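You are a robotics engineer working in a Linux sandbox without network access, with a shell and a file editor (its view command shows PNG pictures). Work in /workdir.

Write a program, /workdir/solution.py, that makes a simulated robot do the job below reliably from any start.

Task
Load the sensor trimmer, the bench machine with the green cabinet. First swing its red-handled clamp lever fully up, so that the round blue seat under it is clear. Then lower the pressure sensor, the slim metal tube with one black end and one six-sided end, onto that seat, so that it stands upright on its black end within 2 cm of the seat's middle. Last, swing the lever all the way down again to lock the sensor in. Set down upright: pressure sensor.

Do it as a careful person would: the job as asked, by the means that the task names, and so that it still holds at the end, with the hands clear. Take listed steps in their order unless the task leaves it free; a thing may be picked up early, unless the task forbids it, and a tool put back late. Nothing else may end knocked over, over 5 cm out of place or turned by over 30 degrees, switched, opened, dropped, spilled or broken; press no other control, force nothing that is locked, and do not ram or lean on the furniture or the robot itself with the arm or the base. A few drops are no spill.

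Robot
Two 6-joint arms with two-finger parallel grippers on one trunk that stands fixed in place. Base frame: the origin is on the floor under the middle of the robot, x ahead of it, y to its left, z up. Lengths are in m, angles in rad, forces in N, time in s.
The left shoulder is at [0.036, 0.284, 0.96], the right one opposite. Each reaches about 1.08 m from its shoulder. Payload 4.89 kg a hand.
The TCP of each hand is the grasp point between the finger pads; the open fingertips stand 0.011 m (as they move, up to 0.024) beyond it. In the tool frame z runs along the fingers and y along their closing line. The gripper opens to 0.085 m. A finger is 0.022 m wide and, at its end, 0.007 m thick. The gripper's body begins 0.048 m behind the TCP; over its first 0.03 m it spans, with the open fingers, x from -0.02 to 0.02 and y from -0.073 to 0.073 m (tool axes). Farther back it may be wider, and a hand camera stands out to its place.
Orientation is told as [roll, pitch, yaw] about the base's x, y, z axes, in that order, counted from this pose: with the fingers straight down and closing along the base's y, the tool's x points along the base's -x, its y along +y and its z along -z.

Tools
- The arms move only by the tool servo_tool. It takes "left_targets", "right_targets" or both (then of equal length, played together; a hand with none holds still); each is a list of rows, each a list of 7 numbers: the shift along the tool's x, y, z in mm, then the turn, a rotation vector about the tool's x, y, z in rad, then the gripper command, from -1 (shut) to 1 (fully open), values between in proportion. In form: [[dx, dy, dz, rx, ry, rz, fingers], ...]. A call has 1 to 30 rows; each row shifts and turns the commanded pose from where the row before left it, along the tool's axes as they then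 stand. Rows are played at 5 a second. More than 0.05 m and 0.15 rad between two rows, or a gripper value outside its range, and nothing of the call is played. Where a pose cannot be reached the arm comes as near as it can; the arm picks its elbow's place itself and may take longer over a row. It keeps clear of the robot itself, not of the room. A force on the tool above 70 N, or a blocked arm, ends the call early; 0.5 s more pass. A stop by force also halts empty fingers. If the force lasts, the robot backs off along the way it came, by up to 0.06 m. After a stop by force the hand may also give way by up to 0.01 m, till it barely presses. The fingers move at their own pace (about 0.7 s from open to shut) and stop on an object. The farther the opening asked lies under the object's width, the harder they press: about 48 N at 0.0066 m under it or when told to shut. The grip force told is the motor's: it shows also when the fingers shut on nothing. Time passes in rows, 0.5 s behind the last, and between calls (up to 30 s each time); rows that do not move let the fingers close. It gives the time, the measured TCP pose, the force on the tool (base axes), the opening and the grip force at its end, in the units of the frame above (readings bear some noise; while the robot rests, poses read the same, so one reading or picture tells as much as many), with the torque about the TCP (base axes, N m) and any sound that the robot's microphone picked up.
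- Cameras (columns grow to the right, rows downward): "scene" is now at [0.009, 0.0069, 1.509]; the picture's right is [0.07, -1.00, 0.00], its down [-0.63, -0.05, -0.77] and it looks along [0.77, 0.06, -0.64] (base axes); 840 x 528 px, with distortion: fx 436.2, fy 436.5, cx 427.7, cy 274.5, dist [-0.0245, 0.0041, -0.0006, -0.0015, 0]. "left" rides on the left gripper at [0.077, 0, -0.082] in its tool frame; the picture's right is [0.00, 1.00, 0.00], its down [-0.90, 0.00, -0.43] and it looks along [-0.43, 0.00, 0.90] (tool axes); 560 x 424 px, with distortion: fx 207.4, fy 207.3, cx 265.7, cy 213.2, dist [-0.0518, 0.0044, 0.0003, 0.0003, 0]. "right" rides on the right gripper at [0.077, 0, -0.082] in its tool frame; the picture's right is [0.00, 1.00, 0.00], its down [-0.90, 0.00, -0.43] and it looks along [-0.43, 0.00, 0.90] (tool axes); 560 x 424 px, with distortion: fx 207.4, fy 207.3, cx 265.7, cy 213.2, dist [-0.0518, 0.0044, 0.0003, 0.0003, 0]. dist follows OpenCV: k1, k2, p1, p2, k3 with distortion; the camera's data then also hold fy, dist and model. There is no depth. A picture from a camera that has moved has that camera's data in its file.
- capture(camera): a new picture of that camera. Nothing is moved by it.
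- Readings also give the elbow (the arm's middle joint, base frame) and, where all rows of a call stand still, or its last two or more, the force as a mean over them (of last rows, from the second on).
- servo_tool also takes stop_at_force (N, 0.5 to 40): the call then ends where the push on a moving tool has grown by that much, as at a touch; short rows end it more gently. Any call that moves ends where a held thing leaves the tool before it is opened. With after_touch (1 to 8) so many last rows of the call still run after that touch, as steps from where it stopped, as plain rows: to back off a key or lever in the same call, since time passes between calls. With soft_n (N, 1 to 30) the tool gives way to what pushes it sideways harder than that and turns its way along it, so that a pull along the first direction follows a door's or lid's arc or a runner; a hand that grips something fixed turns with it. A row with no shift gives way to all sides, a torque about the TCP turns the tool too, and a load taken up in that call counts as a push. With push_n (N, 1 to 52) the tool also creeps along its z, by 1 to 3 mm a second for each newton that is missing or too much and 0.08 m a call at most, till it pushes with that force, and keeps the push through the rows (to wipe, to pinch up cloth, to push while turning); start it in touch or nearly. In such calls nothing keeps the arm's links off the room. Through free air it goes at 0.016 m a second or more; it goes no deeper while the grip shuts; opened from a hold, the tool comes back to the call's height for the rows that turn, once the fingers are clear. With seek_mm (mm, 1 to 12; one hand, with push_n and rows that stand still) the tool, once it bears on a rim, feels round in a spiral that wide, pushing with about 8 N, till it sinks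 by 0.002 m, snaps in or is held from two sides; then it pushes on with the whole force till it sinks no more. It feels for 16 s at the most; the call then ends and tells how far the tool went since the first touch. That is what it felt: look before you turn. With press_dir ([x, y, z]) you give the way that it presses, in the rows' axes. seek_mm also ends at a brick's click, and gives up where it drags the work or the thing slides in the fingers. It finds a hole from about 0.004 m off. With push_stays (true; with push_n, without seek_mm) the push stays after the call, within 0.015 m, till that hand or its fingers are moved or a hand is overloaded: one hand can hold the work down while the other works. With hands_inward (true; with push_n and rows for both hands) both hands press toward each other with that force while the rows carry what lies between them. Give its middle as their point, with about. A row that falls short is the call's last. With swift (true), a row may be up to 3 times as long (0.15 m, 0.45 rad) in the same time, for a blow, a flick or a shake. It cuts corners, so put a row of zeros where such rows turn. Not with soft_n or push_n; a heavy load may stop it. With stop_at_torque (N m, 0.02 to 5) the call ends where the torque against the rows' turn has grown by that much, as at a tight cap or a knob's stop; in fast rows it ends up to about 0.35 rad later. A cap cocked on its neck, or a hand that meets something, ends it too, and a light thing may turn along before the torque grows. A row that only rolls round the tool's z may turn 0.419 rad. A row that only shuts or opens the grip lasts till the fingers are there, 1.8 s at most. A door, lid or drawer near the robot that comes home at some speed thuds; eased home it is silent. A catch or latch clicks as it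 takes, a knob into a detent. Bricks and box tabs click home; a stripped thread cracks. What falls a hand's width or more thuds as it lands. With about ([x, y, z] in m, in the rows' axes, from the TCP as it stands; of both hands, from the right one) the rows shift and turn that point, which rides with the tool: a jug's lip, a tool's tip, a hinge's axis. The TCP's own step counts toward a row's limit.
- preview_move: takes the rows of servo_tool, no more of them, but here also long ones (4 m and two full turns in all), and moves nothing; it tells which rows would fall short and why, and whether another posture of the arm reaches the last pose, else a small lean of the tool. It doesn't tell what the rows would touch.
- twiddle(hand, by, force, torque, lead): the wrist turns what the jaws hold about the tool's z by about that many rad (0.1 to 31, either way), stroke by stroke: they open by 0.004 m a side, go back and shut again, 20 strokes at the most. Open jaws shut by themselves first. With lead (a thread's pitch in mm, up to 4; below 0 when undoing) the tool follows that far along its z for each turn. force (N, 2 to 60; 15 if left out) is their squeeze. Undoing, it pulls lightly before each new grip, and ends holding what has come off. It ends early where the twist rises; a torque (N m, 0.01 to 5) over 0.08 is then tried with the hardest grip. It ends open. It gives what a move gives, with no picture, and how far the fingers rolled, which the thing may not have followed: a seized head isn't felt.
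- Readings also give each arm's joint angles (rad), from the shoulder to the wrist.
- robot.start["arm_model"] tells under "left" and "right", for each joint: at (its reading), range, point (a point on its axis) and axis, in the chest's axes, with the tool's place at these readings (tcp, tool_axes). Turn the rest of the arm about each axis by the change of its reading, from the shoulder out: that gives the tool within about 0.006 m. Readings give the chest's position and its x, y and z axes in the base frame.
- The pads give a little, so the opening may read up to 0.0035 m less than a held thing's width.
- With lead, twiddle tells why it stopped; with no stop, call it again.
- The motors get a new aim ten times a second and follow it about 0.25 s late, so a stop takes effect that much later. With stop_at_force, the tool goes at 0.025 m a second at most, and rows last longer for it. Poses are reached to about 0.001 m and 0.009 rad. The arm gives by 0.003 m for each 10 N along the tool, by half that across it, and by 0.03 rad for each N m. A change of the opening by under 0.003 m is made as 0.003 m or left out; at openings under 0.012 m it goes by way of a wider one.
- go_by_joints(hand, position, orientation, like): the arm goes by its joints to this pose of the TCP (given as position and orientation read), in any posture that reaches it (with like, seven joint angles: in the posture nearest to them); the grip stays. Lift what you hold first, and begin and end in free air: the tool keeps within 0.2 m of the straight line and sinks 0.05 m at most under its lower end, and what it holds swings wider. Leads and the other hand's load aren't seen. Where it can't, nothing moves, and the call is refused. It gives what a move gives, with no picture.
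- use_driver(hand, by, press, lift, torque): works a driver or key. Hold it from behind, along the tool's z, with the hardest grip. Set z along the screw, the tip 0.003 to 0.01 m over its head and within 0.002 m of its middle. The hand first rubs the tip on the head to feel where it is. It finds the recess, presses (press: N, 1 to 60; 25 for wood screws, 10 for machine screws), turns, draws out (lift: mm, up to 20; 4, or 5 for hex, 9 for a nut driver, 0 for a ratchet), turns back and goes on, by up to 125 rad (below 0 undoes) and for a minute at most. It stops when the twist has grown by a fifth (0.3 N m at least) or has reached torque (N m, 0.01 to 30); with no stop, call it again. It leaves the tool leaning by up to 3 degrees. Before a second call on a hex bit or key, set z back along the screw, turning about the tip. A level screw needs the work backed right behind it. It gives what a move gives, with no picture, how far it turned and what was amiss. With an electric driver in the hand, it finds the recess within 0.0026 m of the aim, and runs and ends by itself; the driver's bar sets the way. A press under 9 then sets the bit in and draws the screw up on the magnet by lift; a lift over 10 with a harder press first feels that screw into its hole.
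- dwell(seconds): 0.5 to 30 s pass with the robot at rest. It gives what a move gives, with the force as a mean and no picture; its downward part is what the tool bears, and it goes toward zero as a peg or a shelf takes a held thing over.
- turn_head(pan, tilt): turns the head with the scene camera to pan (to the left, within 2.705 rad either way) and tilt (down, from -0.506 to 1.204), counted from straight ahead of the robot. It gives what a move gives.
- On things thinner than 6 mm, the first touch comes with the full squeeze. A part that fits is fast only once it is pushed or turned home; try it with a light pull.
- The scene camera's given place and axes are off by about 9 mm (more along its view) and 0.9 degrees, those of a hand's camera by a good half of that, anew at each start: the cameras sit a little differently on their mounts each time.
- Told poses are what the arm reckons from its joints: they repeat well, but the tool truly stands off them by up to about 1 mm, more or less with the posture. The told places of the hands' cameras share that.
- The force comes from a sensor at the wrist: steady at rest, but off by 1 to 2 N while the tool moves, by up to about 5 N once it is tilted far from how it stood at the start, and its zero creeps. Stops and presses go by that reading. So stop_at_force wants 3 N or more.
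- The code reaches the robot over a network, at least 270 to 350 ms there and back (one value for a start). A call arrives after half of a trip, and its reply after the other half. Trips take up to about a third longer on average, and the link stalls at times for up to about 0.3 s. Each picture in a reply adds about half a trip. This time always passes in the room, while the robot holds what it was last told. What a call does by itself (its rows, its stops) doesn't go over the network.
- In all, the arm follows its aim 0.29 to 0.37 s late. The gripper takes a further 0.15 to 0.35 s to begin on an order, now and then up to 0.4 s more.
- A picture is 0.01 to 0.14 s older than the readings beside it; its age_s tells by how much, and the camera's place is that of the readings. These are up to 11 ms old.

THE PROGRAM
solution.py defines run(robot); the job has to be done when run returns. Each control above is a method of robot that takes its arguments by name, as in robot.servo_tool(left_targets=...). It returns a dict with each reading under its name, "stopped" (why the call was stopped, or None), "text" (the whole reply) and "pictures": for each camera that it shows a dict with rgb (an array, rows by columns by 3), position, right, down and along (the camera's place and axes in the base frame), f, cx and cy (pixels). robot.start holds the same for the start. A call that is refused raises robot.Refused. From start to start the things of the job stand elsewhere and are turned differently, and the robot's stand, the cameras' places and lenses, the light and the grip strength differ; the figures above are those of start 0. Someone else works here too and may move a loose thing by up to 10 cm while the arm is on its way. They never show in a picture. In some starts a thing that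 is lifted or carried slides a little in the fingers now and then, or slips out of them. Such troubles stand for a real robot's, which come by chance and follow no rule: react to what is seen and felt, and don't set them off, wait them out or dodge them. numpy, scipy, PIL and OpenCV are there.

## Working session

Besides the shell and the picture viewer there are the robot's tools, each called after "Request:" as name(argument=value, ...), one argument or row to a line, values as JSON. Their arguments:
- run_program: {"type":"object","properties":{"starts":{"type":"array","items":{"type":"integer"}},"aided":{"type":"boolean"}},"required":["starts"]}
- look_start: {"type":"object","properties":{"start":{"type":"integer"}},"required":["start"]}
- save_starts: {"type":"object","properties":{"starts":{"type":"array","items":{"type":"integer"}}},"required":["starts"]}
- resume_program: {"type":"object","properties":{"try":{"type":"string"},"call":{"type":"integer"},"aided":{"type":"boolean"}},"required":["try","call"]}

Start 0 reads:
clock: 0.0
left_position: [0.5225, 0.203, 1.2024]
left_orientation: [0.0, 0.0, 0.0]
left_wrist_force: [0.0, 0.0, 0.0]
left_torque: [0.0, 0.0, 0.0]
left_finger_gap: 0.0851
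left_grasp_force: 0.0
left_joint angles: [0.173, 0.012, 0.0, 1.405, 1.417, 1.571, 0.173]
left_elbow: [0.0641, 0.4118, 1.385]
right_position: [0.4291, -0.2014, 1.2413]
right_orientation: [0.0, 0.0, 0.0]
right_wrist_force: [0.0, 0.0, 0.0]
right_torque: [0.0, 0.0, 0.0]
right_finger_gap: 0.0851
right_grasp_force: 0.0
right_joint angles: [0.216, -0.166, 0.0, 1.468, 1.302, 1.571, 0.216]
right_elbow: [-0.0099, -0.428, 1.3791]
chest position: [-0.0002, 0.0, 0.96]
chest axes: [[1.0, 0.0, 0.0], [0.0, 1.0, 0.0], [0.0, 0.0, 1.0]]
head pan, tilt: [0.072, 0.689]
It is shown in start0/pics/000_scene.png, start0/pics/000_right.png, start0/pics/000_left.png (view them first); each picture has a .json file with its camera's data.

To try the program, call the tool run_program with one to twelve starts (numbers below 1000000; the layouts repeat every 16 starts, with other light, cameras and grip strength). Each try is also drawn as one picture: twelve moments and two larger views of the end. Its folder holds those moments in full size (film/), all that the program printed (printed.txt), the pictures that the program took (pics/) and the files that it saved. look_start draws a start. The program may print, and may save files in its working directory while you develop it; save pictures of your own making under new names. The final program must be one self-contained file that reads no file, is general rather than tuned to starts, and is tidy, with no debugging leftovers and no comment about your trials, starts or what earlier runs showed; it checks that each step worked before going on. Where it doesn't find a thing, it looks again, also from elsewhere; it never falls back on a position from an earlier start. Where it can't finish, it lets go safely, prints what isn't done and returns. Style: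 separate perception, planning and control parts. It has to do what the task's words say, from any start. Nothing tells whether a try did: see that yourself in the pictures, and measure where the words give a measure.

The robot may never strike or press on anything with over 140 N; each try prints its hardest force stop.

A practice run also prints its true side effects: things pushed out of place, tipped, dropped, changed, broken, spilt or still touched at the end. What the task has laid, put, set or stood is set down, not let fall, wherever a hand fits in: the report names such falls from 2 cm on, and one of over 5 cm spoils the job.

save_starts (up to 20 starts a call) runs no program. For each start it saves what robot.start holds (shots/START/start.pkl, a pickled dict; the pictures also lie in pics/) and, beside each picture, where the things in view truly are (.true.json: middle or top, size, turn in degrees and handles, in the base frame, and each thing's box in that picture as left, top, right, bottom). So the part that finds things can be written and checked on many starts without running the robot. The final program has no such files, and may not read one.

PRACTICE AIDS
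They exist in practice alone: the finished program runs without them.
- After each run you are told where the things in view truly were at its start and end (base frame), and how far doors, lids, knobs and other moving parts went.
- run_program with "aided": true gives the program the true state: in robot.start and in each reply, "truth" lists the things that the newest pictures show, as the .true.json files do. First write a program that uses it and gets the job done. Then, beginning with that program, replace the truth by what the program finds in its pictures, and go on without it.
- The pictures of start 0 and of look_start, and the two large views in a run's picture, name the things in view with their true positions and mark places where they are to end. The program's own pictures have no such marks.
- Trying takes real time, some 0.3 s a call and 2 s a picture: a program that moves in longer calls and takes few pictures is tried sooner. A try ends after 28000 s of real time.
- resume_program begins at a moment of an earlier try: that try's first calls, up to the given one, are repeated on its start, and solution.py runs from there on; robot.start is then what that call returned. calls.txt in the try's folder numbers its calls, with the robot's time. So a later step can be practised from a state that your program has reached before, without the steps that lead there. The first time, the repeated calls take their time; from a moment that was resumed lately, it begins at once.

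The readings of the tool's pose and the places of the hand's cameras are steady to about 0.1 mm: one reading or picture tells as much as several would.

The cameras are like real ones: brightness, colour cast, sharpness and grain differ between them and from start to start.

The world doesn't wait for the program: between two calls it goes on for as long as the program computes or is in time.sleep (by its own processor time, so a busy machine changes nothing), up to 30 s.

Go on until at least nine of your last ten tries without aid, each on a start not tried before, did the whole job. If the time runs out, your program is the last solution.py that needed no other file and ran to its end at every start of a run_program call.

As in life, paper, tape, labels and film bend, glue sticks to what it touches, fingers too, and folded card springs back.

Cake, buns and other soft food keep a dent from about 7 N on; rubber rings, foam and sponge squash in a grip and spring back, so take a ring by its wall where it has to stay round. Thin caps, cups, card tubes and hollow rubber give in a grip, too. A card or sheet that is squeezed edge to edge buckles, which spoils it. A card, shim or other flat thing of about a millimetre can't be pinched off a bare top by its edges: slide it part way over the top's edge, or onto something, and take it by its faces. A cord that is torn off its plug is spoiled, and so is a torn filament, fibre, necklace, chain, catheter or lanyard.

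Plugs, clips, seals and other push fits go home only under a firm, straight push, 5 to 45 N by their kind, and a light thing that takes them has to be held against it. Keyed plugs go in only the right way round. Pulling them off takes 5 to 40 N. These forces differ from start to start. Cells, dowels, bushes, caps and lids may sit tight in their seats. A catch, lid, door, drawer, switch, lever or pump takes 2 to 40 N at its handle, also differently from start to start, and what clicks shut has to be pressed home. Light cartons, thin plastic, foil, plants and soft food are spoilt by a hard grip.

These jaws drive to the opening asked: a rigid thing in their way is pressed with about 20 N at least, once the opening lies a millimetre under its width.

```bash
cd /workdir; ls -laR . | head -50; cat start0/pics/*.json; nproc; free -g; python3 -c "import numpy, scipy, cv2, PIL; print(numpy.__version__, scipy.__version__, cv2.__version__, PIL.__version__)"; python3 --version
```

```text
.:
total 16
drwxr-xr-x  4 agent agent 4096 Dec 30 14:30 .
drwxr-xr-x 22 root  root  4096 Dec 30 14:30 ..
drwxr-xr-x  2 agent agent 4096 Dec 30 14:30 pics
drwxr-xr-x  3 agent agent 4096 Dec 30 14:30 start0

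./pics:
total 8
drwxr-xr-x 2 agent agent 4096 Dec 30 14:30 .
drwxr-xr-x 4 agent agent 4096 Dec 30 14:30 ..

./start0:
total 12
drwxr-xr-x 3 agent agent 4096 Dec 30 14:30 .
drwxr-xr-x 4 agent agent 4096 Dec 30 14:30 ..
drwxr-xr-x 2 agent agent 4096 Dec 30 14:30 pics

./start0/pics:
total 1312
drwxr-xr-x 2 agent agent   4096 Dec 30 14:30 .
drwxr-xr-x 3 agent agent   4096 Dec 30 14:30 ..
-rw-r--r-- 1 agent agent    268 Jan  1  1970 000_left.json
-rw-r--r-- 1 agent agent 345950 Jan  1  1970 000_left.png
-rw-r--r-- 1 agent agent    268 Jan  1  1970 000_right.json
-rw-r--r-- 1 agent agent 314183 Jan  1  1970 000_right.png
-rw-r--r-- 1 agent agent    276 Jan  1  1970 000_scene.json
-rw-r--r-- 1 agent agent 658913 Jan  1  1970 000_scene.png
{"position": [0.4459, 0.2033, 1.2836], "right": [-0.0, 1.0, 0.0002], "down": [0.9024, -0.0, 0.4308], "along": [0.4308, 0.0002, -0.9024], "f": 207.4, "cx": 265.7, "cy": 213.2, "fy": 207.3, "dist": [-0.0518, 0.0044, 0.0003, 0.0003, 0], "model": "radial", "age_s": 0.016}{"position": [0.3516, -0.2012, 1.3227], "right": [-0.0, 1.0, 0.0003], "down": [0.9024, -0.0, 0.4309], "along": [0.4309, 0.0002, -0.9024], "f": 207.4, "cx": 265.7, "cy": 213.2, "fy": 207.3, "dist": [-0.0518, 0.0044, 0.0003, 0.0003, 0], "model": "radial", "age_s": 0.04}{"position": [0.009, 0.0069, 1.509], "right": [0.0718, -0.9974, 0.0], "down": [-0.6341, -0.0456, -0.7719], "along": [0.7699, 0.0554, -0.6357], "f": 436.2, "cx": 427.7, "cy": 274.5, "fy": 436.5, "dist": [-0.0245, 0.0041, -0.0006, -0.0015, 0], "model": "radial", "age_s": 0.039}2
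               total        used        free      shared  buff/cache   available
Mem:               3           0           3           0           0           3
Swap:              0           0           0
2.3.5 1.16.1 4.12.0 12.3.0
Python 3.13.15
```

View /workdir/start0/pics/000_scene.png

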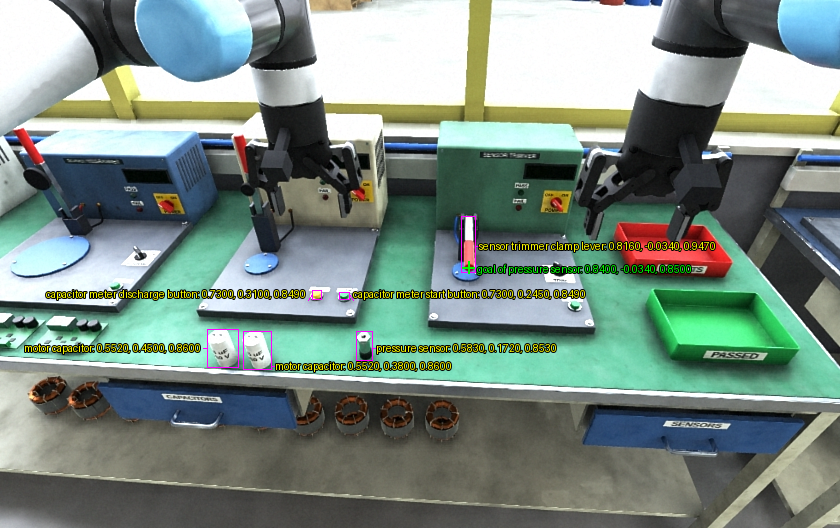

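View /workdir/start0/pics/000_right.png

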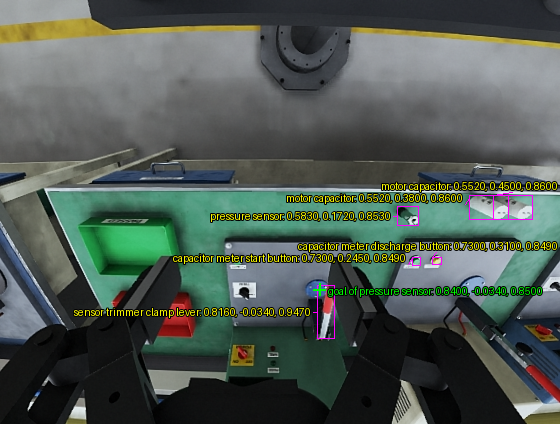

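View /workdir/start0/pics/000_left.png

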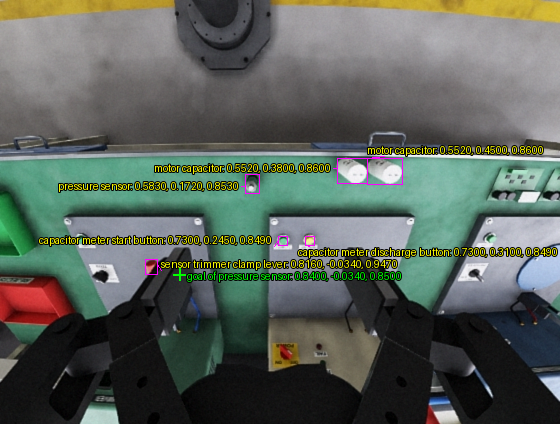

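Request:
save_starts(
  starts=[0,1,2,3,4,5,6,7,8,9,10,11,12,13,14,15],
)

```text
shots/0: start.pkl, pics/000_scene.true.json, pics/000_right.true.json, pics/000_left.true.json
shots/1: start.pkl, pics/000_scene.true.json, pics/000_right.true.json, pics/000_left.true.json
shots/2: start.pkl, pics/000_scene.true.json, pics/000_right.true.json, pics/000_left.true.json
shots/3: start.pkl, pics/000_scene.true.json, pics/000_right.true.json, pics/000_left.true.json
shots/4: start.pkl, pics/000_scene.true.json, pics/000_right.true.json, pics/000_left.true.json
shots/5: start.pkl, pics/000_scene.true.json, pics/000_right.true.json, pics/000_left.true.json
shots/6: start.pkl, pics/000_scene.true.json, pics/000_right.true.json, pics/000_left.true.json
shots/7: start.pkl, pics/000_scene.true.json, pics/000_right.true.json, pics/000_left.true.json
shots/8: start.pkl, pics/000_scene.true.json, pics/000_right.true.json, pics/000_left.true.json
shots/9: start.pkl, pics/000_scene.true.json, pics/000_right.true.json, pics/000_left.true.json
shots/10: start.pkl, pics/000_scene.true.json, pics/000_right.true.json, pics/000_left.true.json
shots/11: start.pkl, pics/000_scene.true.json, pics/000_right.true.json, pics/000_left.true.json
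shots/12: start.pkl, pics/000_scene.true.json, pics/000_right.true.json, pics/000_left.true.json
shots/13: start.pkl, pics/000_scene.true.json, pics/000_right.true.json, pics/000_left.true.json
shots/14: start.pkl, pics/000_scene.true.json, pics/000_right.true.json, pics/000_left.true.json
shots/15: start.pkl, pics/000_scene.true.json, pics/000_right.true.json, pics/000_left.true.json
```

```bash
cd /workdir; ls shots/0 shots/0/pics; cat shots/0/pics/000_scene.true.json; echo; python3 -c "
import pickle
d=pickle.load(open('shots/0/start.pkl','rb'))
for k,v in d.items():
    if k=='pictures':
        for c,p in v.items(): print(c,{a:(b if a!='rgb' else b.shape) for a,b in p.items()})
    else: print(k,repr(v))
"
python3 -c "
from PIL import Image
for g in range(4):
    im=Image.new('RGB',(1680,1056))
    for i in range(4):
        im.paste(Image.open(f'shots/{g*4+i}/pics/000_scene.png'),((i%2)*840,(i//2)*528))
    im.save(f'pics/m{g}.png')
"
```

```text
shots/0:
pics
start.pkl

shots/0/pics:
000_left.json
000_left.png
000_left.true.json
000_right.json
000_right.png
000_right.true.json
000_scene.json
000_scene.png
000_scene.true.json
{"time_s": 0.0, "things": [{"name": "sensor trimmer clamp lever", "centre": [0.816, -0.034, 0.947], "handles": [[0.76, -0.034, 0.951]], "moves": "turns", "axis": [0.0, 1.0, 0.0], "pivot": [0.904, -0.034, 0.951], "now": -0.0, "shut_open": [0.0, 88.0], "box": [461, 216, 475, 272]}, {"name": "pressure sensor", "centre": [0.583, 0.172, 0.853], "size": [0.026, 0.026, 0.066], "yaw": -113.0, "tilt": 0, "foot_top_z": [0.82, 0.886], "box": [356, 331, 372, 360]}, {"name": "sensor trimmer nest", "top": [0.84, -0.034, 0.85], "size": [0.044, 0.044], "yaw": 0.0}, {"name": "motor capacitor", "centre": [0.552, 0.38, 0.86], "size": [0.038, 0.038, 0.08], "yaw":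 -90.0, "tilt": 0, "foot_top_z": [0.82, 0.9], "box": [243, 331, 271, 369]}, {"name": "capacitor meter start button", "centre": [0.73, 0.245, 0.849], "handles": [[0.73, 0.245, 0.855]], "moves": "slides", "axis": [0.0, 0.0, -1.0], "now": -0.0, "shut_open": [0.0, 0.005], "box": [339, 292, 349, 299]}, {"name": "capacitor meter discharge button", "centre": [0.73, 0.31, 0.849], "handles": [[0.73, 0.31, 0.855]], "moves": "slides", "axis": [0.0, 0.0, -1.0], "now": -0.0, "shut_open": [0.0, 0.005], "box": [312, 290, 321, 299]}, {"name": "motor capacitor", "centre": [0.552, 0.45, 0.86], "size": [0.038, 0.038, 0.08], "yaw": -90.0, "tilt": 0, "foot_top_z": [0.82, 0.9], "box": [207, 329, 238, 367]}]}
stopped None
text 'clock: 0.0\nleft_position: [0.5225, 0.203, 1.2024]\nleft_orientation: [0.0, 0.0, 0.0]\nleft_wrist_force: [0.0, 0.0, 0.0]\nleft_torque: [0.0, 0.0, 0.0]\nleft_finger_gap: 0.0851\nleft_grasp_force: 0.0\nleft_joint angles: [0.173, 0.012, 0.0, 1.405, 1.417, 1.571, 0.173]\nleft_elbow: [0.0641, 0.4118, 1.385]\nright_position: [0.4291, -0.2014, 1.2413]\nright_orientation: [0.0, 0.0, 0.0]\nright_wrist_force: [0.0, 0.0, 0.0]\nright_torque: [0.0, 0.0, 0.0]\nright_finger_gap: 0.0851\nright_grasp_force: 0.0\nright_joint angles: [0.216, -0.166, 0.0, 1.468, 1.302, 1.571, 0.216]\nright_elbow: [-0.0099, -0.428, 1.3791]\nchest position: [-0.0002, 0.0, 0.96]\nchest axes: [[1.0, 0.0, 0.0], [0.0, 1.0, 0.0], [0.0, 0.0, 1.0]]\nhead pan, tilt: [0.072, 0.689]'
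clock 0.0
left_position [0.5225, 0.203, 1.2024]
left_orientation [0.0, 0.0, 0.0]
left_wrist_force [0.0, 0.0, 0.0]
left_torque [0.0, 0.0, 0.0]
left_finger_gap 0.0851
left_grasp_force 0.0
left_joint angles [0.173, 0.012, 0.0, 1.405, 1.417, 1.571, 0.173]
left_elbow [0.0641, 0.4118, 1.385]
right_position [0.4291, -0.2014, 1.2413]
right_orientation [0.0, 0.0, 0.0]
right_wrist_force [0.0, 0.0, 0.0]
right_torque [0.0, 0.0, 0.0]
right_finger_gap 0.0851
right_grasp_force 0.0
right_joint angles [0.216, -0.166, 0.0, 1.468, 1.302, 1.571, 0.216]
right_elbow [-0.0099, -0.428, 1.3791]
chest position [-0.0002, 0.0, 0.96]
chest axes [[1.0, 0.0, 0.0], [0.0, 1.0, 0.0], [0.0, 0.0, 1.0]]
head pan, tilt [0.072, 0.689]
scene {'position': array([0.009 , 0.0069, 1.509 ]), 'right': array([ 0.0718, -0.9974,  0.    ]), 'down': array([-0.6341, -0.0456, -0.7719]), 'along': array([ 0.7699,  0.0554, -0.6357]), 'f': 436.2, 'cx': 427.7, 'cy': 274.5, 'fy': 436.5, 'dist': array([-0.0245,  0.0041, -0.0006, -0.0015,  0.    ]), 'model': 'radial', 'age_s': 0.039, 'rgb': (528, 840, 3)}
right {'position': array([ 0.3516, -0.2012,  1.3227]), 'right': array([-0.e+00,  1.e+00,  3.e-04]), 'down': array([ 0.9024, -0.    ,  0.4309]), 'along': array([ 4.309e-01,  2.000e-04, -9.024e-01]), 'f': 207.4, 'cx': 265.7, 'cy': 213.2, 'fy': 207.3, 'dist': array([-0.0518,  0.0044,  0.0003,  0.0003,  0.    ]), 'model': 'radial', 'age_s': 0.04, 'rgb': (424, 560, 3)}
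left {'position': array([0.4459, 0.2033, 1.2836]), 'right': array([-0.e+00,  1.e+00,  2.e-04]), 'down': array([ 0.9024, -0.    ,  0.4308]), 'along': array([ 4.308e-01,  2.000e-04, -9.024e-01]), 'f': 207.4, 'cx': 265.7, 'cy': 213.2, 'fy': 207.3, 'dist': array([-0.0518,  0.0044,  0.0003,  0.0003,  0.    ]), 'model': 'radial', 'age_s': 0.016, 'rgb': (424, 560, 3)}
arm_model {'left': {'at': [0.17314, 0.01292, 0.0, 1.40534, 1.41791, 1.5708, 0.17296], 'range': [[-2.96706, 2.96706], [-1.65806, 1.95477], [0.0, 0.0], [0.03491, 2.86234], [-1.15192, 4.76475], [-2.96706, 2.96706], [-3.05433, 3.05433]], 'point': [[0.06, 0.42, 0.0], [0.0362, 0.2841, 0.0], [0.0362, 0.2841, 0.0], [0.0642, 0.4122, 0.425], [0.4459, 0.3454, 0.4845], [0.424, 0.2203, 0.4845], [0.5225, 0.2031, 0.3845]], 'axis': [[0.0, 0.0, -1.0], [0.1723, 0.985, 0.0], [0.0, 0.0, 0.0], [0.1723, 0.985, 0.0], [-0.1723, -0.985, 0.0], [0.985, -0.1723, -0.0004], [0.0003, -0.0001, 1.0]], 'slides': [False, False, False, False, False, False, False], 'tcp': [0.5224, 0.2031, 0.2424], 'tool_axes': [[-1.0, 0.0003, 0.0003], [0.0003, 1.0, 0.0001], [-0.0003, 0.0001, -1.0]]}, 'right': {'at': [0.21729, -0.16633, 0.0, 1.46817, 1.30167, 1.57097, 0.21729], 'range': [[-2.96706, 2.96706], [-1.65806, 1.95477], [0.0, 0.0], [0.03491, 2.86234], [-1.15192, 4.76475], [-2.96706, 2.96706], [-3.05433, 3.05433]], 'point': [[0.06, -0.42, 0.0], [0.0303, -0.2852, 0.0], [0.0303, -0.2852, 0.0], [-0.0102, -0.4283, 0.4191], [0.3588, -0.3469, 0.5233], [0.3314, -0.2229, 0.5233], [0.4291, -0.2013, 0.4233]], 'axis': [[0.0, 0.0, 1.0], [-0.2155, 0.9765, 0.0], [0.0, 0.0, 0.0], [-0.2155, 0.9765, 0.0], [0.2155, -0.9765, 0.0], [-0.9765, -0.2155, 0.0002], [-0.0002, -0.0001, -1.0]], 'slides': [False, False, False, False, False, False, False], 'tcp': [0.429, -0.2014, 0.2812], 'tool_axes':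 [[-1.0, 0.0, 0.0002], [0.0, 1.0, -0.0001], [-0.0002, -0.0001, -1.0]]}}
```

View /workdir/pics/m0.png

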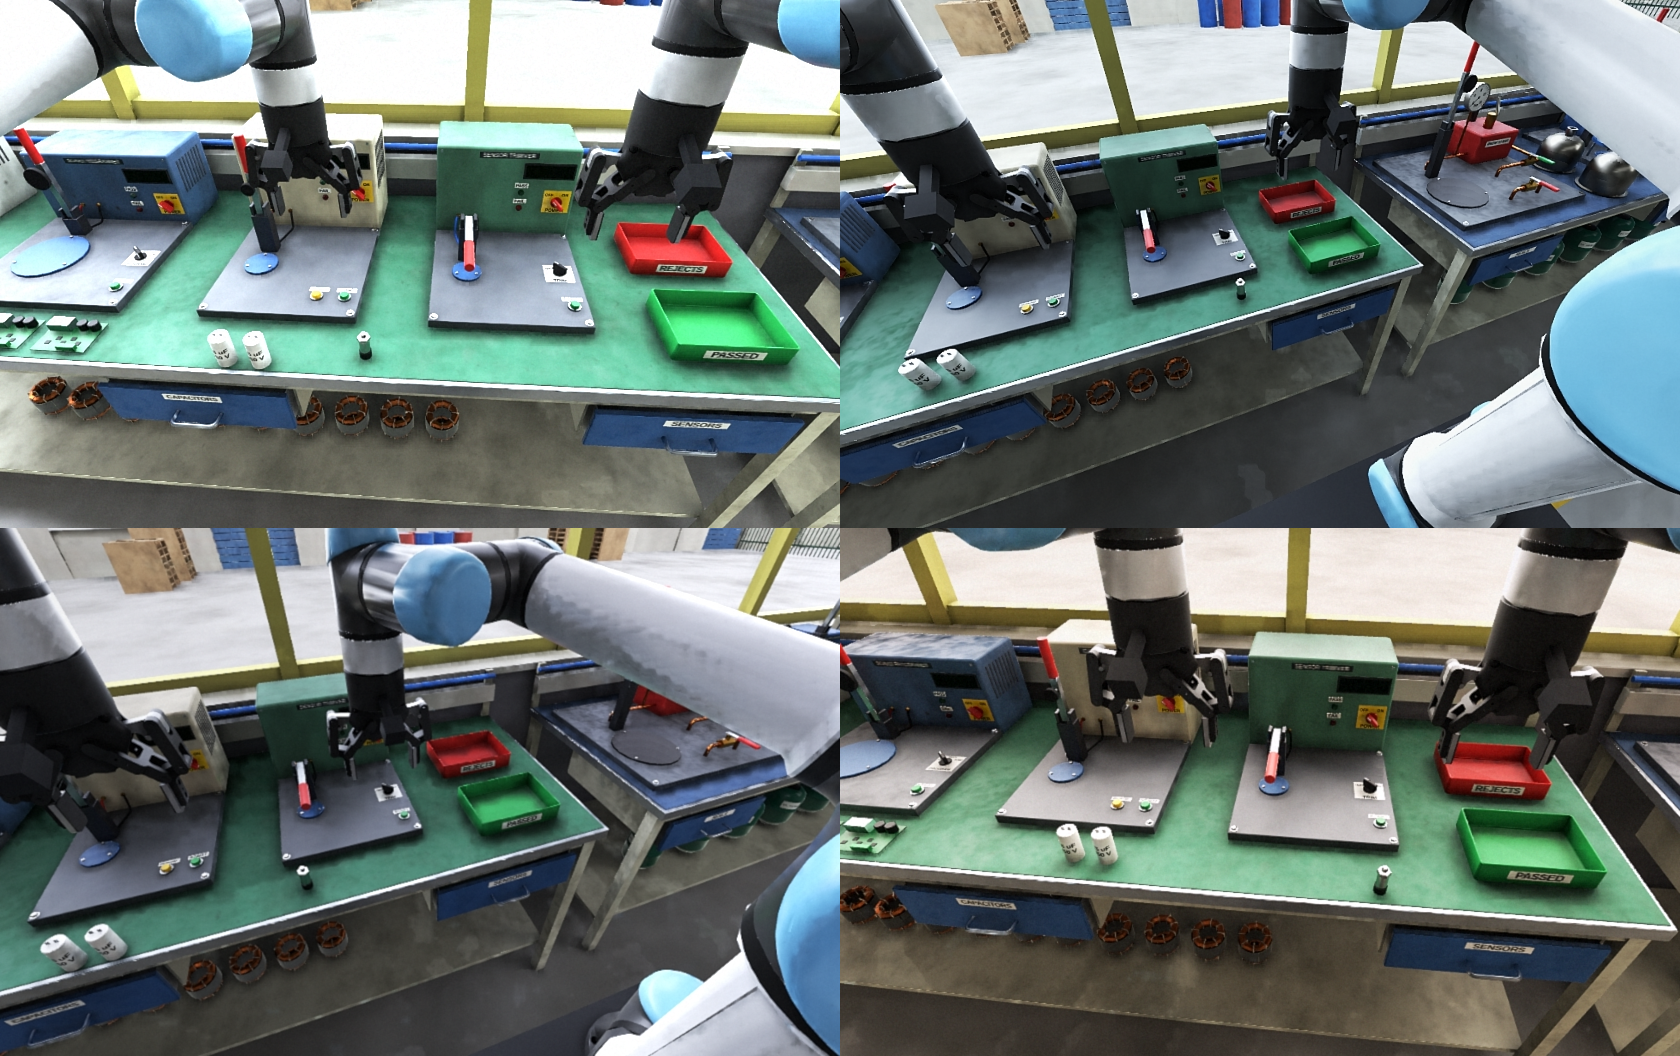

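View /workdir/pics/m1.png

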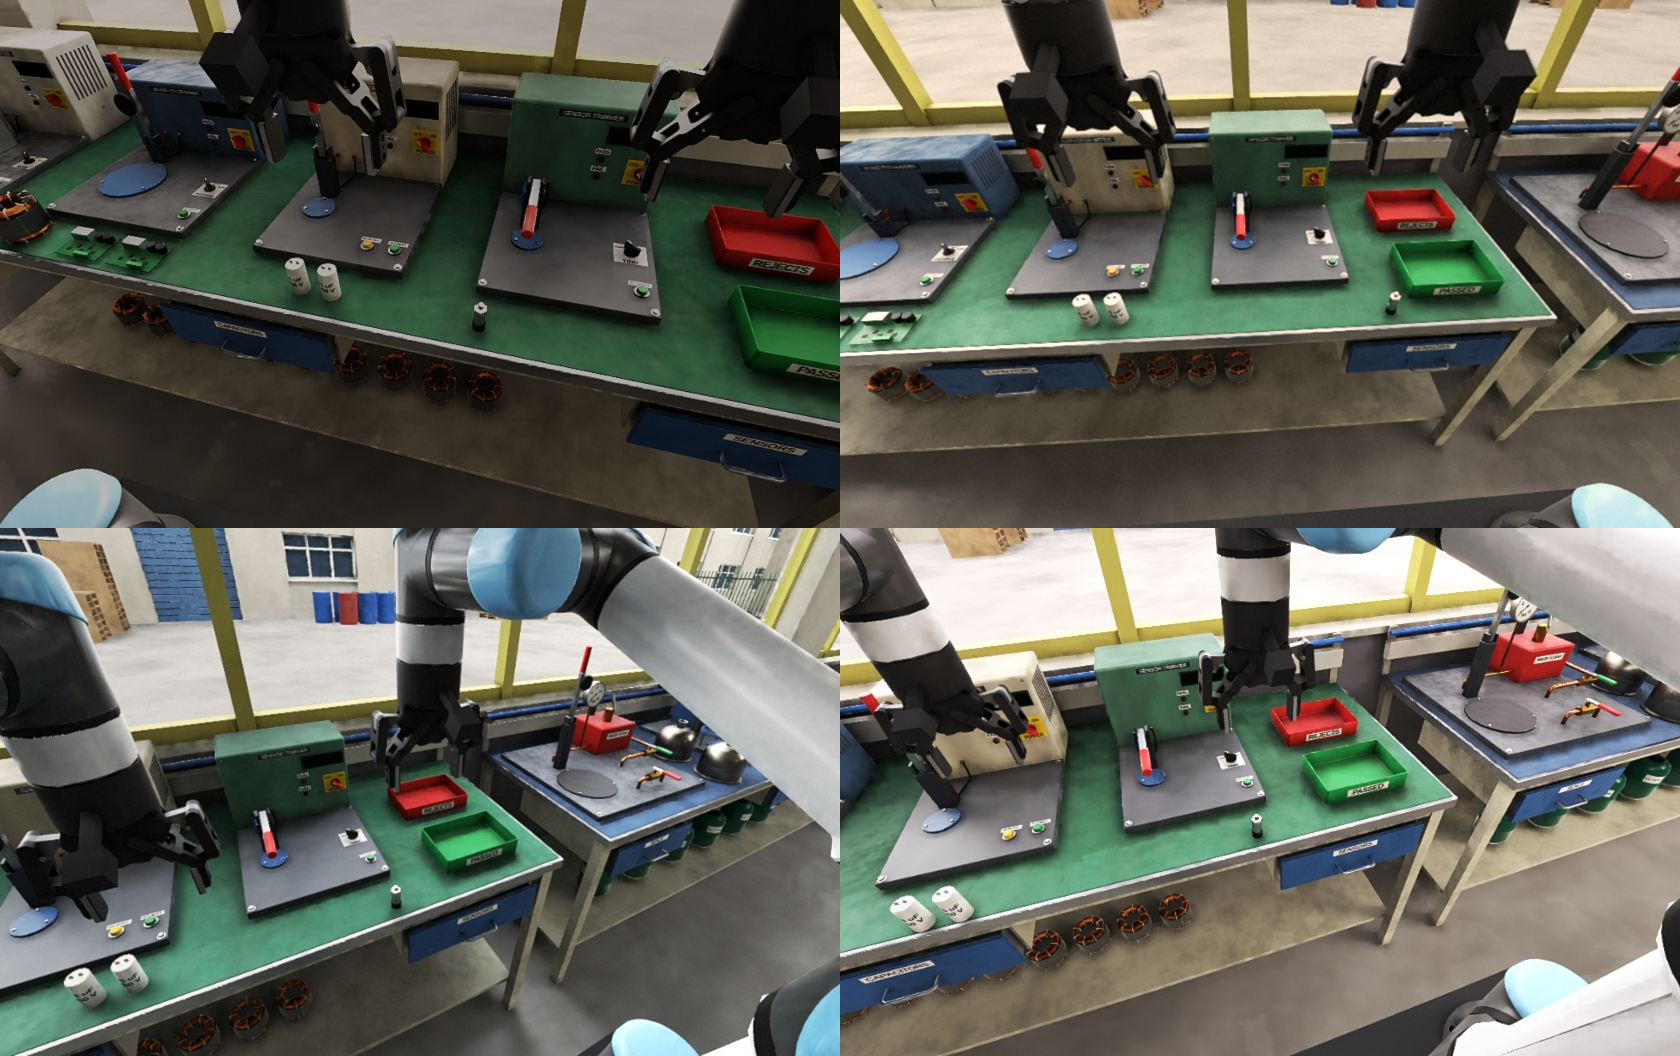

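View /workdir/pics/m2.png

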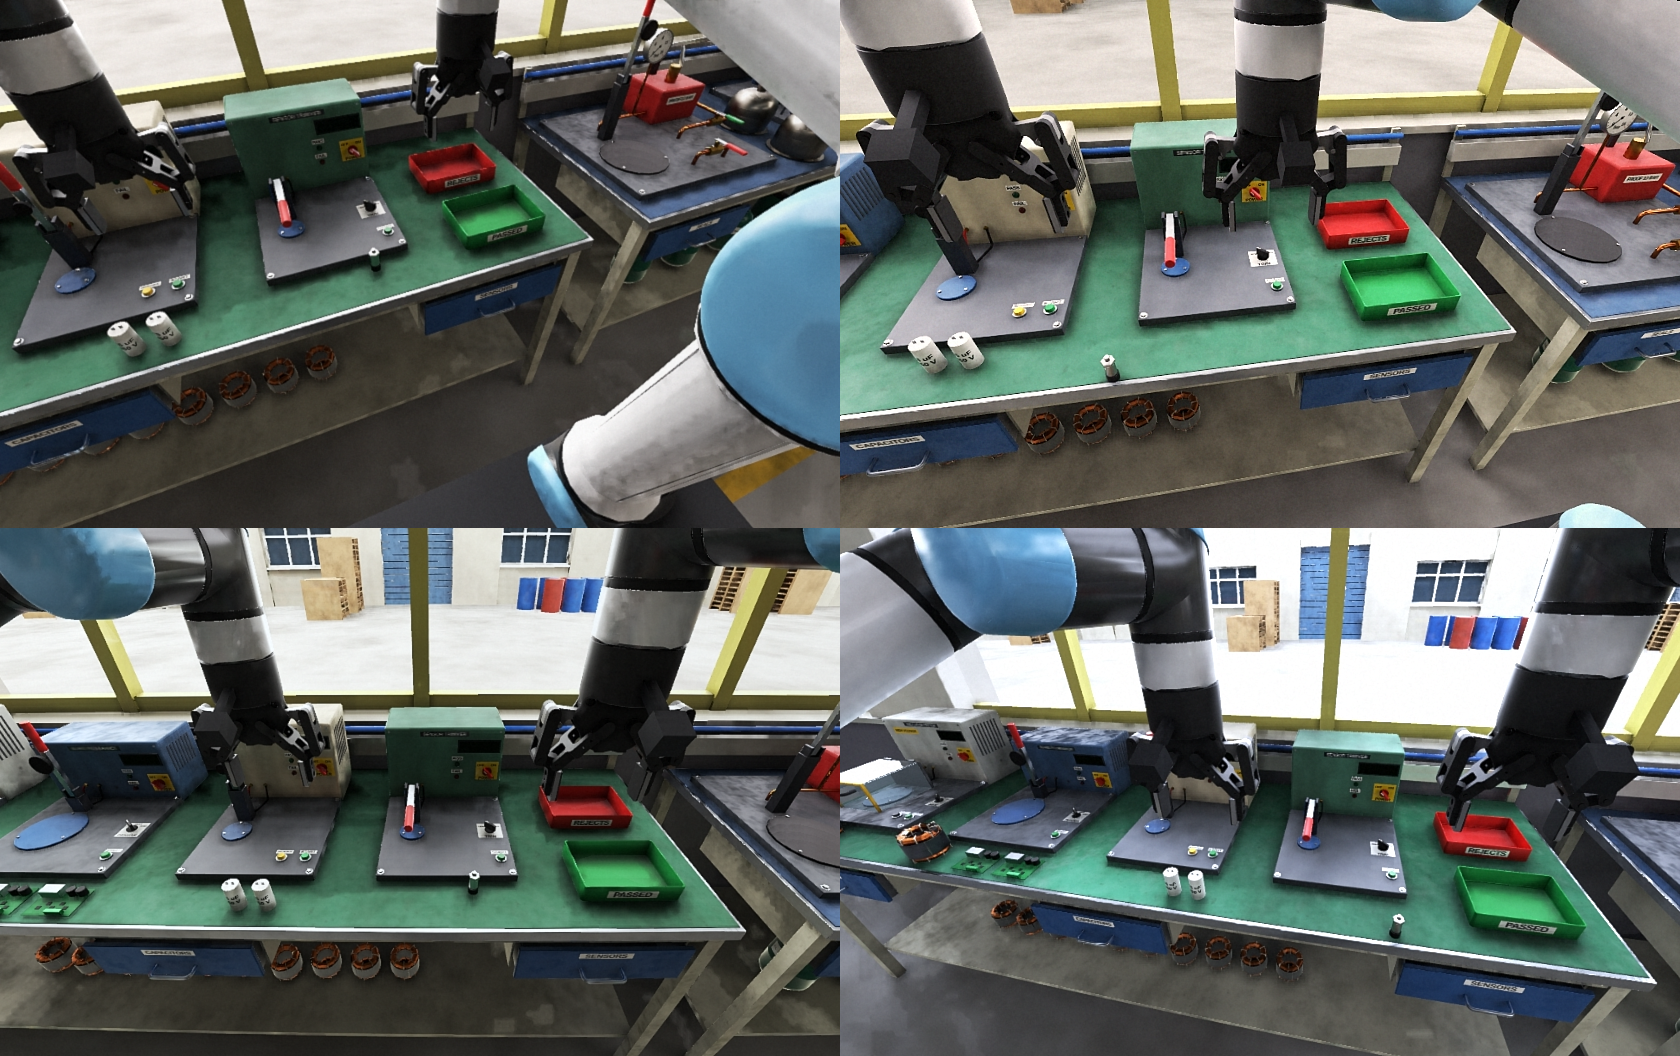

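View /workdir/pics/m3.png

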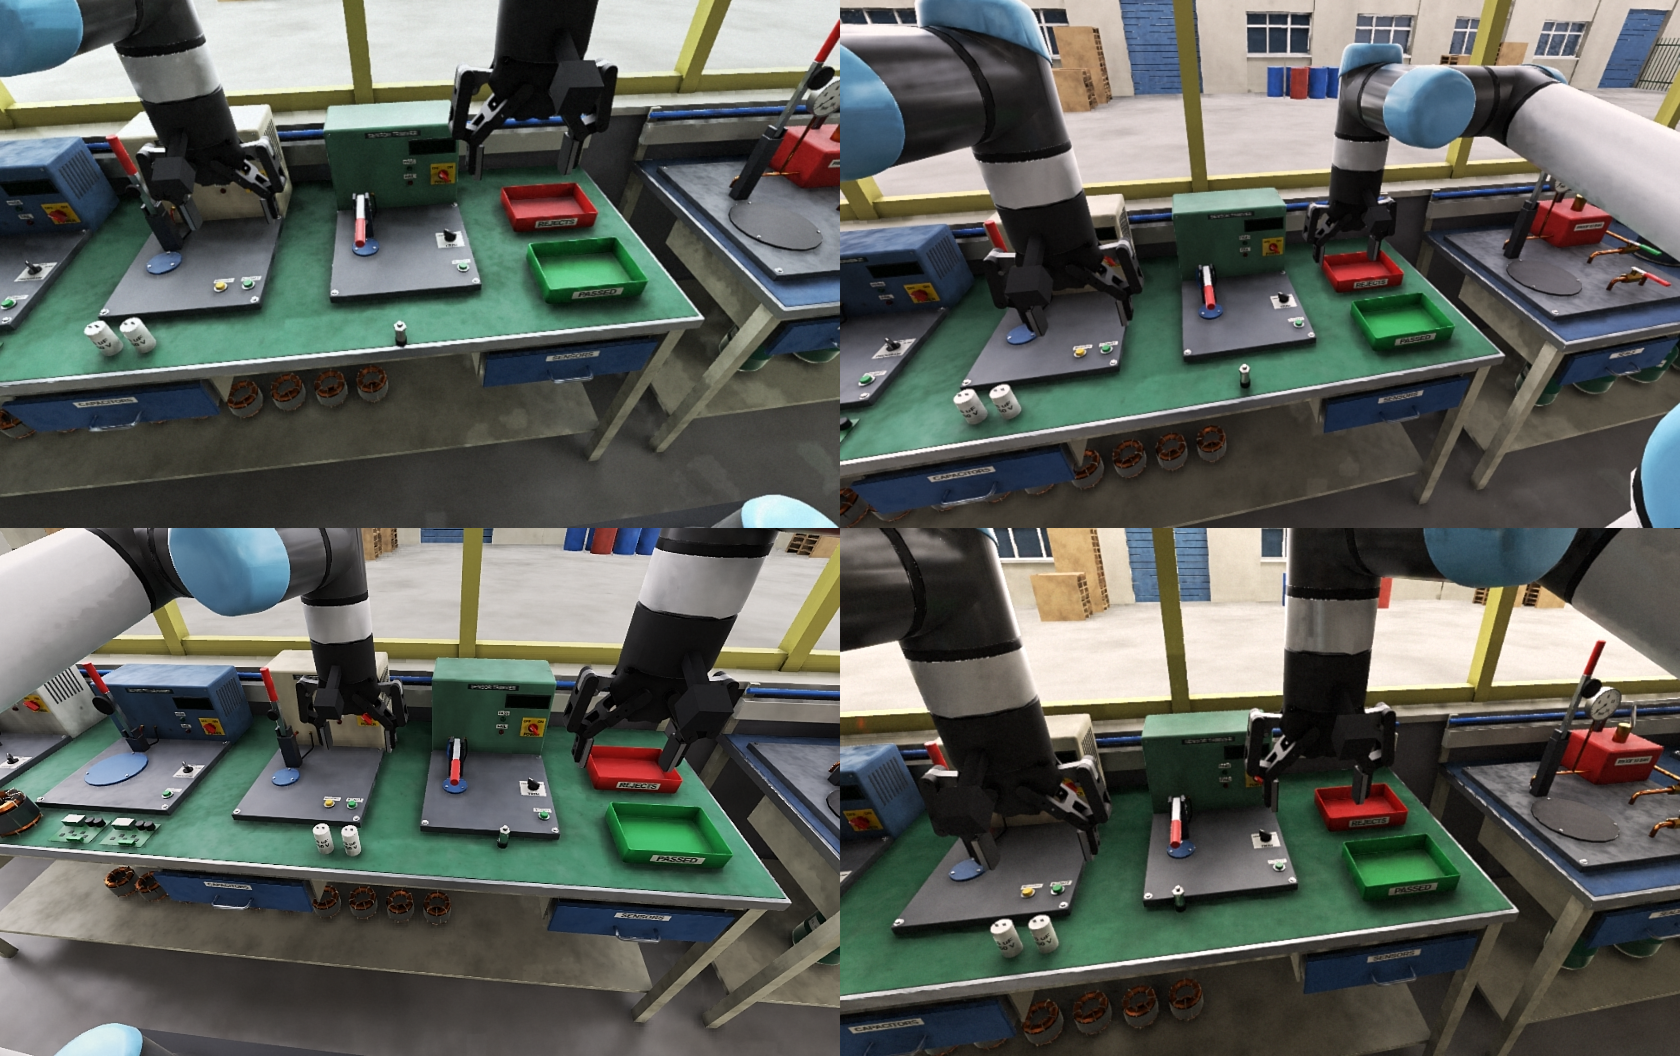

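```bash
cd /workdir; python3 -c "
import json,pickle,numpy as np
for s in range(16):
    T={}
    for c in ['scene','left','right']:
        for t in json.load(open(f'shots/{s}/pics/000_{c}.true.json'))['things']: T.setdefault(t['name'],t)
    d=pickle.load(open(f'shots/{s}/start.pkl','rb'))
    L=T['sensor trimmer clamp lever'];S=T['pressure sensor'];N=T['sensor trimmer nest']
    a=np.radians(N['yaw']);R=np.array([[np.cos(a),np.sin(a)],[-np.sin(a),np.cos(a)]])
    rel=R@(np.array(S['centre'][:2])-N['top'][:2])
    print(s,'piv',L['pivot'],'h',L['handles'],'now',L['now'],L['shut_open'],'nest',N['top'],N['size'],N['yaw'],'S',S['centre'],S['size'],S['tilt'],'rel',rel.round(3))
    print('    ',d['left_position'],d['left_orientation'],d['right_position'],d['right_orientation'],d['pictures']['scene']['position'],d['head pan, tilt'],d['chest position'], d['pictures']['scene']['f'],d['pictures']['left']['f'],d['pictures']['right']['f'])
"
python3 -c "
from PIL import Image
import json
im=Image.new('RGB',(1600,1200))
k=0
for s,c in [(0,'scene'),(4,'scene'),(6,'scene'),(11,'scene'),(0,'right'),(3,'right'),(9,'right'),(6,'left')]:
    for t in json.load(open(f'shots/{s}/pics/000_{c}.true.json'))['things']:
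        if 'clamp lever' in t['name'] and 'trimmer' in t['name']:
            b=t['box'];x=(b[0]+b[2])//2;y=(b[1]+b[3])//2
            im.paste(Image.open(f'shots/{s}/pics/000_{c}.png').crop((x-40,y-60,x+40,y+60)).resize((400,600),Image.BICUBIC),((k%4)*400,(k//4)*600));k+=1
im.save('pics/z.png')
"
```

```text
0 piv [0.904, -0.034, 0.951] h [[0.76, -0.034, 0.951]] now -0.0 [0.0, 88.0] nest [0.84, -0.034, 0.85] [0.044, 0.044] 0.0 S [0.583, 0.172, 0.853] [0.026, 0.026, 0.066] 0 rel [-0.257  0.206]
     [0.5225, 0.203, 1.2024] [0.0, 0.0, 0.0] [0.4291, -0.2014, 1.2413] [0.0, 0.0, 0.0] [0.009  0.0069 1.509 ] [0.072, 0.689] [-0.0002, 0.0, 0.96] 436.2 207.4 207.4
1 piv [0.954, 0.016, 0.951] h [[0.81, 0.016, 0.951]] now -0.0 [0.0, 88.0] nest [0.89, 0.016, 0.85] [0.044, 0.044] 0.0 S [0.645, -0.185, 0.853] [0.026, 0.026, 0.066] 0 rel [-0.245 -0.201]
     [0.443, 0.1696, 1.2447] [0.0, 0.002, 0.0] [0.4849, -0.2802, 1.2536] [0.0, 0.0, 0.0] [ 1.0000e-04 -3.3400e-02  1.5034e+00] [-0.37, 0.749] [-0.0001, 0.0001, 0.9602] 340.1 207.4 207.4
2 piv [0.904, 0.016, 0.951] h [[0.76, 0.016, 0.951]] now -0.0 [0.0, 88.0] nest [0.84, 0.016, 0.85] [0.044, 0.044] 0.0 S [0.593, 0.049, 0.853] [0.026, 0.026, 0.066] 0 rel [-0.247  0.033]
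     [0.3565, 0.153, 1.2748] [0.0, 0.0, 0.0] [0.4565, -0.1307, 1.203] [0.0, -0.003, 0.0] [ 0.0036 -0.0326  1.5091] [-0.349, 0.688] [0.0001, -0.0001, 0.9599] 366.0 207.4 207.4
3 piv [0.954, 0.066, 0.951] h [[0.81, 0.066, 0.951]] now -0.0 [0.0, 88.0] nest [0.89, 0.066, 0.85] [0.044, 0.044] 0.0 S [0.611, -0.162, 0.853] [0.026, 0.026, 0.066] 0 rel [-0.279 -0.228]
     [0.4486, 0.1544, 1.2404] [0.0, 0.0, 0.0] [0.4326, -0.194, 1.2483] [0.0, 0.0, 0.0] [0.0092 0.0097 1.5098] [0.101, 0.679] [-0.0001, -0.0, 0.96] 460.8 207.4 207.4
4 piv [0.904, 0.016, 0.951] h [[0.76, 0.016, 0.951]] now -0.0 [0.0, 88.0] nest [0.84, 0.016, 0.85] [0.044, 0.044] 0.0 S [0.58, 0.076, 0.853] [0.026, 0.026, 0.066] 0 rel [-0.26  0.06]
     [0.335, 0.197, 1.3016] [0.0, 0.002, 0.005] [0.3679, -0.1239, 1.2913] [0.0, 0.0, 0.0] [0.0023 0.0234 1.5016] [0.258, 0.768] [0.0001, -0.0, 0.9599] 448.9 207.4 207.4
5 piv [0.904, 0.016, 0.951] h [[0.76, 0.016, 0.951]] now -0.0 [0.0, 88.0] nest [0.84, 0.016, 0.85] [0.044, 0.044] 0.0 S [0.568, -0.341, 0.853] [0.026, 0.026, 0.066] 0 rel [-0.272 -0.357]
     [0.3629, 0.1365, 1.3159] [0.0, -0.002, -0.002] [0.3414, -0.1842, 1.3279] [0.002, 0.0, 0.0] [ 0.0052 -0.006   1.5018] [-0.066, 0.766] [0.0001, -0.0, 0.9601] 363.5 207.4 207.4
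6 piv [0.954, -0.034, 0.951] h [[0.81, -0.034, 0.951]] now -0.0 [0.0, 88.0] nest [0.89, -0.034, 0.85] [0.044, 0.044] 0.0 S [0.614, -0.282, 0.853] [0.026, 0.026, 0.066] 0 rel [-0.276 -0.248]
     [0.3789, 0.084, 1.2375] [0.0, 0.0, 0.0] [0.4046, -0.2476, 1.2948] [0.0, 0.0, 0.0] [ 0.004  -0.0451  1.5227] [-0.464, 0.548] [0.0001, 0.0001, 0.9601] 373.7 207.4 207.4
7 piv [0.954, 0.016, 0.951] h [[0.81, 0.016, 0.951]] now -0.0 [0.0, 88.0] nest [0.89, 0.016, 0.85] [0.044, 0.044] 0.0 S [0.615, -0.202, 0.853] [0.026, 0.026, 0.066] 0 rel [-0.275 -0.218]
     [0.5228, 0.2031, 1.2026] [0.002, 0.0, 0.002] [0.444, -0.1665, 1.2392] [0.0, 0.0, 0.0] [ 0.0025 -0.0291  1.505 ] [-0.318, 0.731] [-0.0001, -0.0, 0.96] 382.9 207.4 207.4
8 piv [0.954, 0.016, 0.951] h [[0.81, 0.016, 0.951]] now -0.0 [0.0, 88.0] nest [0.89, 0.016, 0.85] [0.044, 0.044] 0.0 S [0.683, -0.16, 0.853] [0.026, 0.026, 0.066] 0 rel [-0.207 -0.176]
     [0.4497, 0.1506, 1.2432] [0.0, -0.001, 0.0] [0.4863, -0.278, 1.2534] [0.0, 0.002, 0.002] [-0.003  -0.0329  1.4982] [-0.379, 0.806] [0.0001, 0.0, 0.9599] 387.9 207.4 207.4
9 piv [0.904, 0.066, 0.951] h [[0.76, 0.066, 0.951]] now -0.0 [0.0, 88.0] nest [0.84, 0.066, 0.85] [0.044, 0.044] 0.0 S [0.538, 0.193, 0.853] [0.026, 0.026, 0.066] 0 rel [-0.302  0.127]
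     [0.3492, 0.1686, 1.3047] [0.0, 0.002, 0.0] [0.3779, -0.0873, 1.2711] [0.0, 0.0, 0.0] [ 0.0079 -0.0164  1.509 ] [-0.173, 0.688] [0.0, 0.0, 0.96] 415.7 207.4 207.4
10 piv [0.904, 0.066, 0.951] h [[0.76, 0.066, 0.951]] now -0.0 [0.0, 88.0] nest [0.84, 0.066, 0.85] [0.044, 0.044] 0.0 S [0.638, -0.094, 0.853] [0.026, 0.026, 0.066] 0 rel [-0.202 -0.16 ]
     [0.4234, 0.2145, 1.2758] [0.0, -0.002, 0.002] [0.3487, -0.1707, 1.303] [0.003, -0.002, -0.002] [1.2600e-02 1.2000e-03 1.5166e+00] [0.012, 0.609] [-0.0001, -0.0001, 0.96] 365.7 207.4 207.4
11 piv [0.954, 0.066, 0.951] h [[0.81, 0.066, 0.951]] now -0.0 [0.0, 88.0] nest [0.89, 0.066, 0.85] [0.044, 0.044] 0.0 S [0.602, -0.168, 0.853] [0.026, 0.026, 0.066] 0 rel [-0.288 -0.234]
     [0.3503, 0.1666, 1.294] [0.0, 0.0, 0.002] [0.3516, -0.1662, 1.3142] [0.002, -0.002, 0.0] [0.0125 0.0203 1.5223] [0.202, 0.552] [-0.0, -0.0, 0.96] 343.4 207.4 207.4
12 piv [0.904, 0.066, 0.951] h [[0.76, 0.066, 0.951]] now -0.0 [0.0, 88.0] nest [0.84, 0.066, 0.85] [0.044, 0.044] 0.0 S [0.536, -0.008, 0.853] [0.026, 0.026, 0.066] 0 rel [-0.304 -0.074]
     [0.4371, 0.1838, 1.2299] [0.0, 0.0, 0.0] [0.3594, -0.1455, 1.3171] [0.003, 0.0, 0.0] [ 0.0057 -0.0086  1.5028] [-0.094, 0.754] [-0.0001, 0.0, 0.9602] 400.3 207.4 207.4
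13 piv [0.954, -0.034, 0.951] h [[0.81, -0.034, 0.951]] now -0.0 [0.0, 88.0] nest [0.89, -0.034, 0.85] [0.044, 0.044] 0.0 S [0.615, -0.095, 0.853] [0.026, 0.026, 0.066] 0 rel [-0.275 -0.061]
     [0.3693, 0.1188, 1.255] [0.0, 0.0, 0.0] [0.4977, -0.2581, 1.2271] [0.0, 0.0, -0.002] [ 0.0122 -0.0199  1.5213] [-0.199, 0.564] [-0.0, -0.0, 0.9599] 367.7 207.4 207.4
14 piv [0.904, 0.016, 0.951] h [[0.76, 0.016, 0.951]] now -0.0 [0.0, 88.0] nest [0.84, 0.016, 0.85] [0.044, 0.044] 0.0 S [0.64, -0.113, 0.853] [0.026, 0.026, 0.066] 0 rel [-0.2   -0.129]
     [0.4479, 0.1557, 1.232] [0.0, 0.0, 0.0] [0.3472, -0.1723, 1.2904] [0.002, 0.002, 0.0] [0.0074 0.0097 1.5064] [0.103, 0.716] [-0.0, 0.0, 0.96] 366.4 207.4 207.4
15 piv [0.954, 0.066, 0.951] h [[0.81, 0.066, 0.951]] now -0.0 [0.0, 88.0] nest [0.89, 0.066, 0.85] [0.044, 0.044] 0.0 S [0.704, 0.067, 0.853] [0.026, 0.026, 0.066] 0 rel [-0.186  0.001]
     [0.3572, 0.152, 1.2677] [0.0, 0.0, 0.0] [0.3664, -0.1272, 1.3] [-0.002, 0.002, 0.0] [ 0.0127 -0.0169  1.5211] [-0.169, 0.565] [0.0001, -0.0001, 0.96] 414.3 207.4 207.4
```

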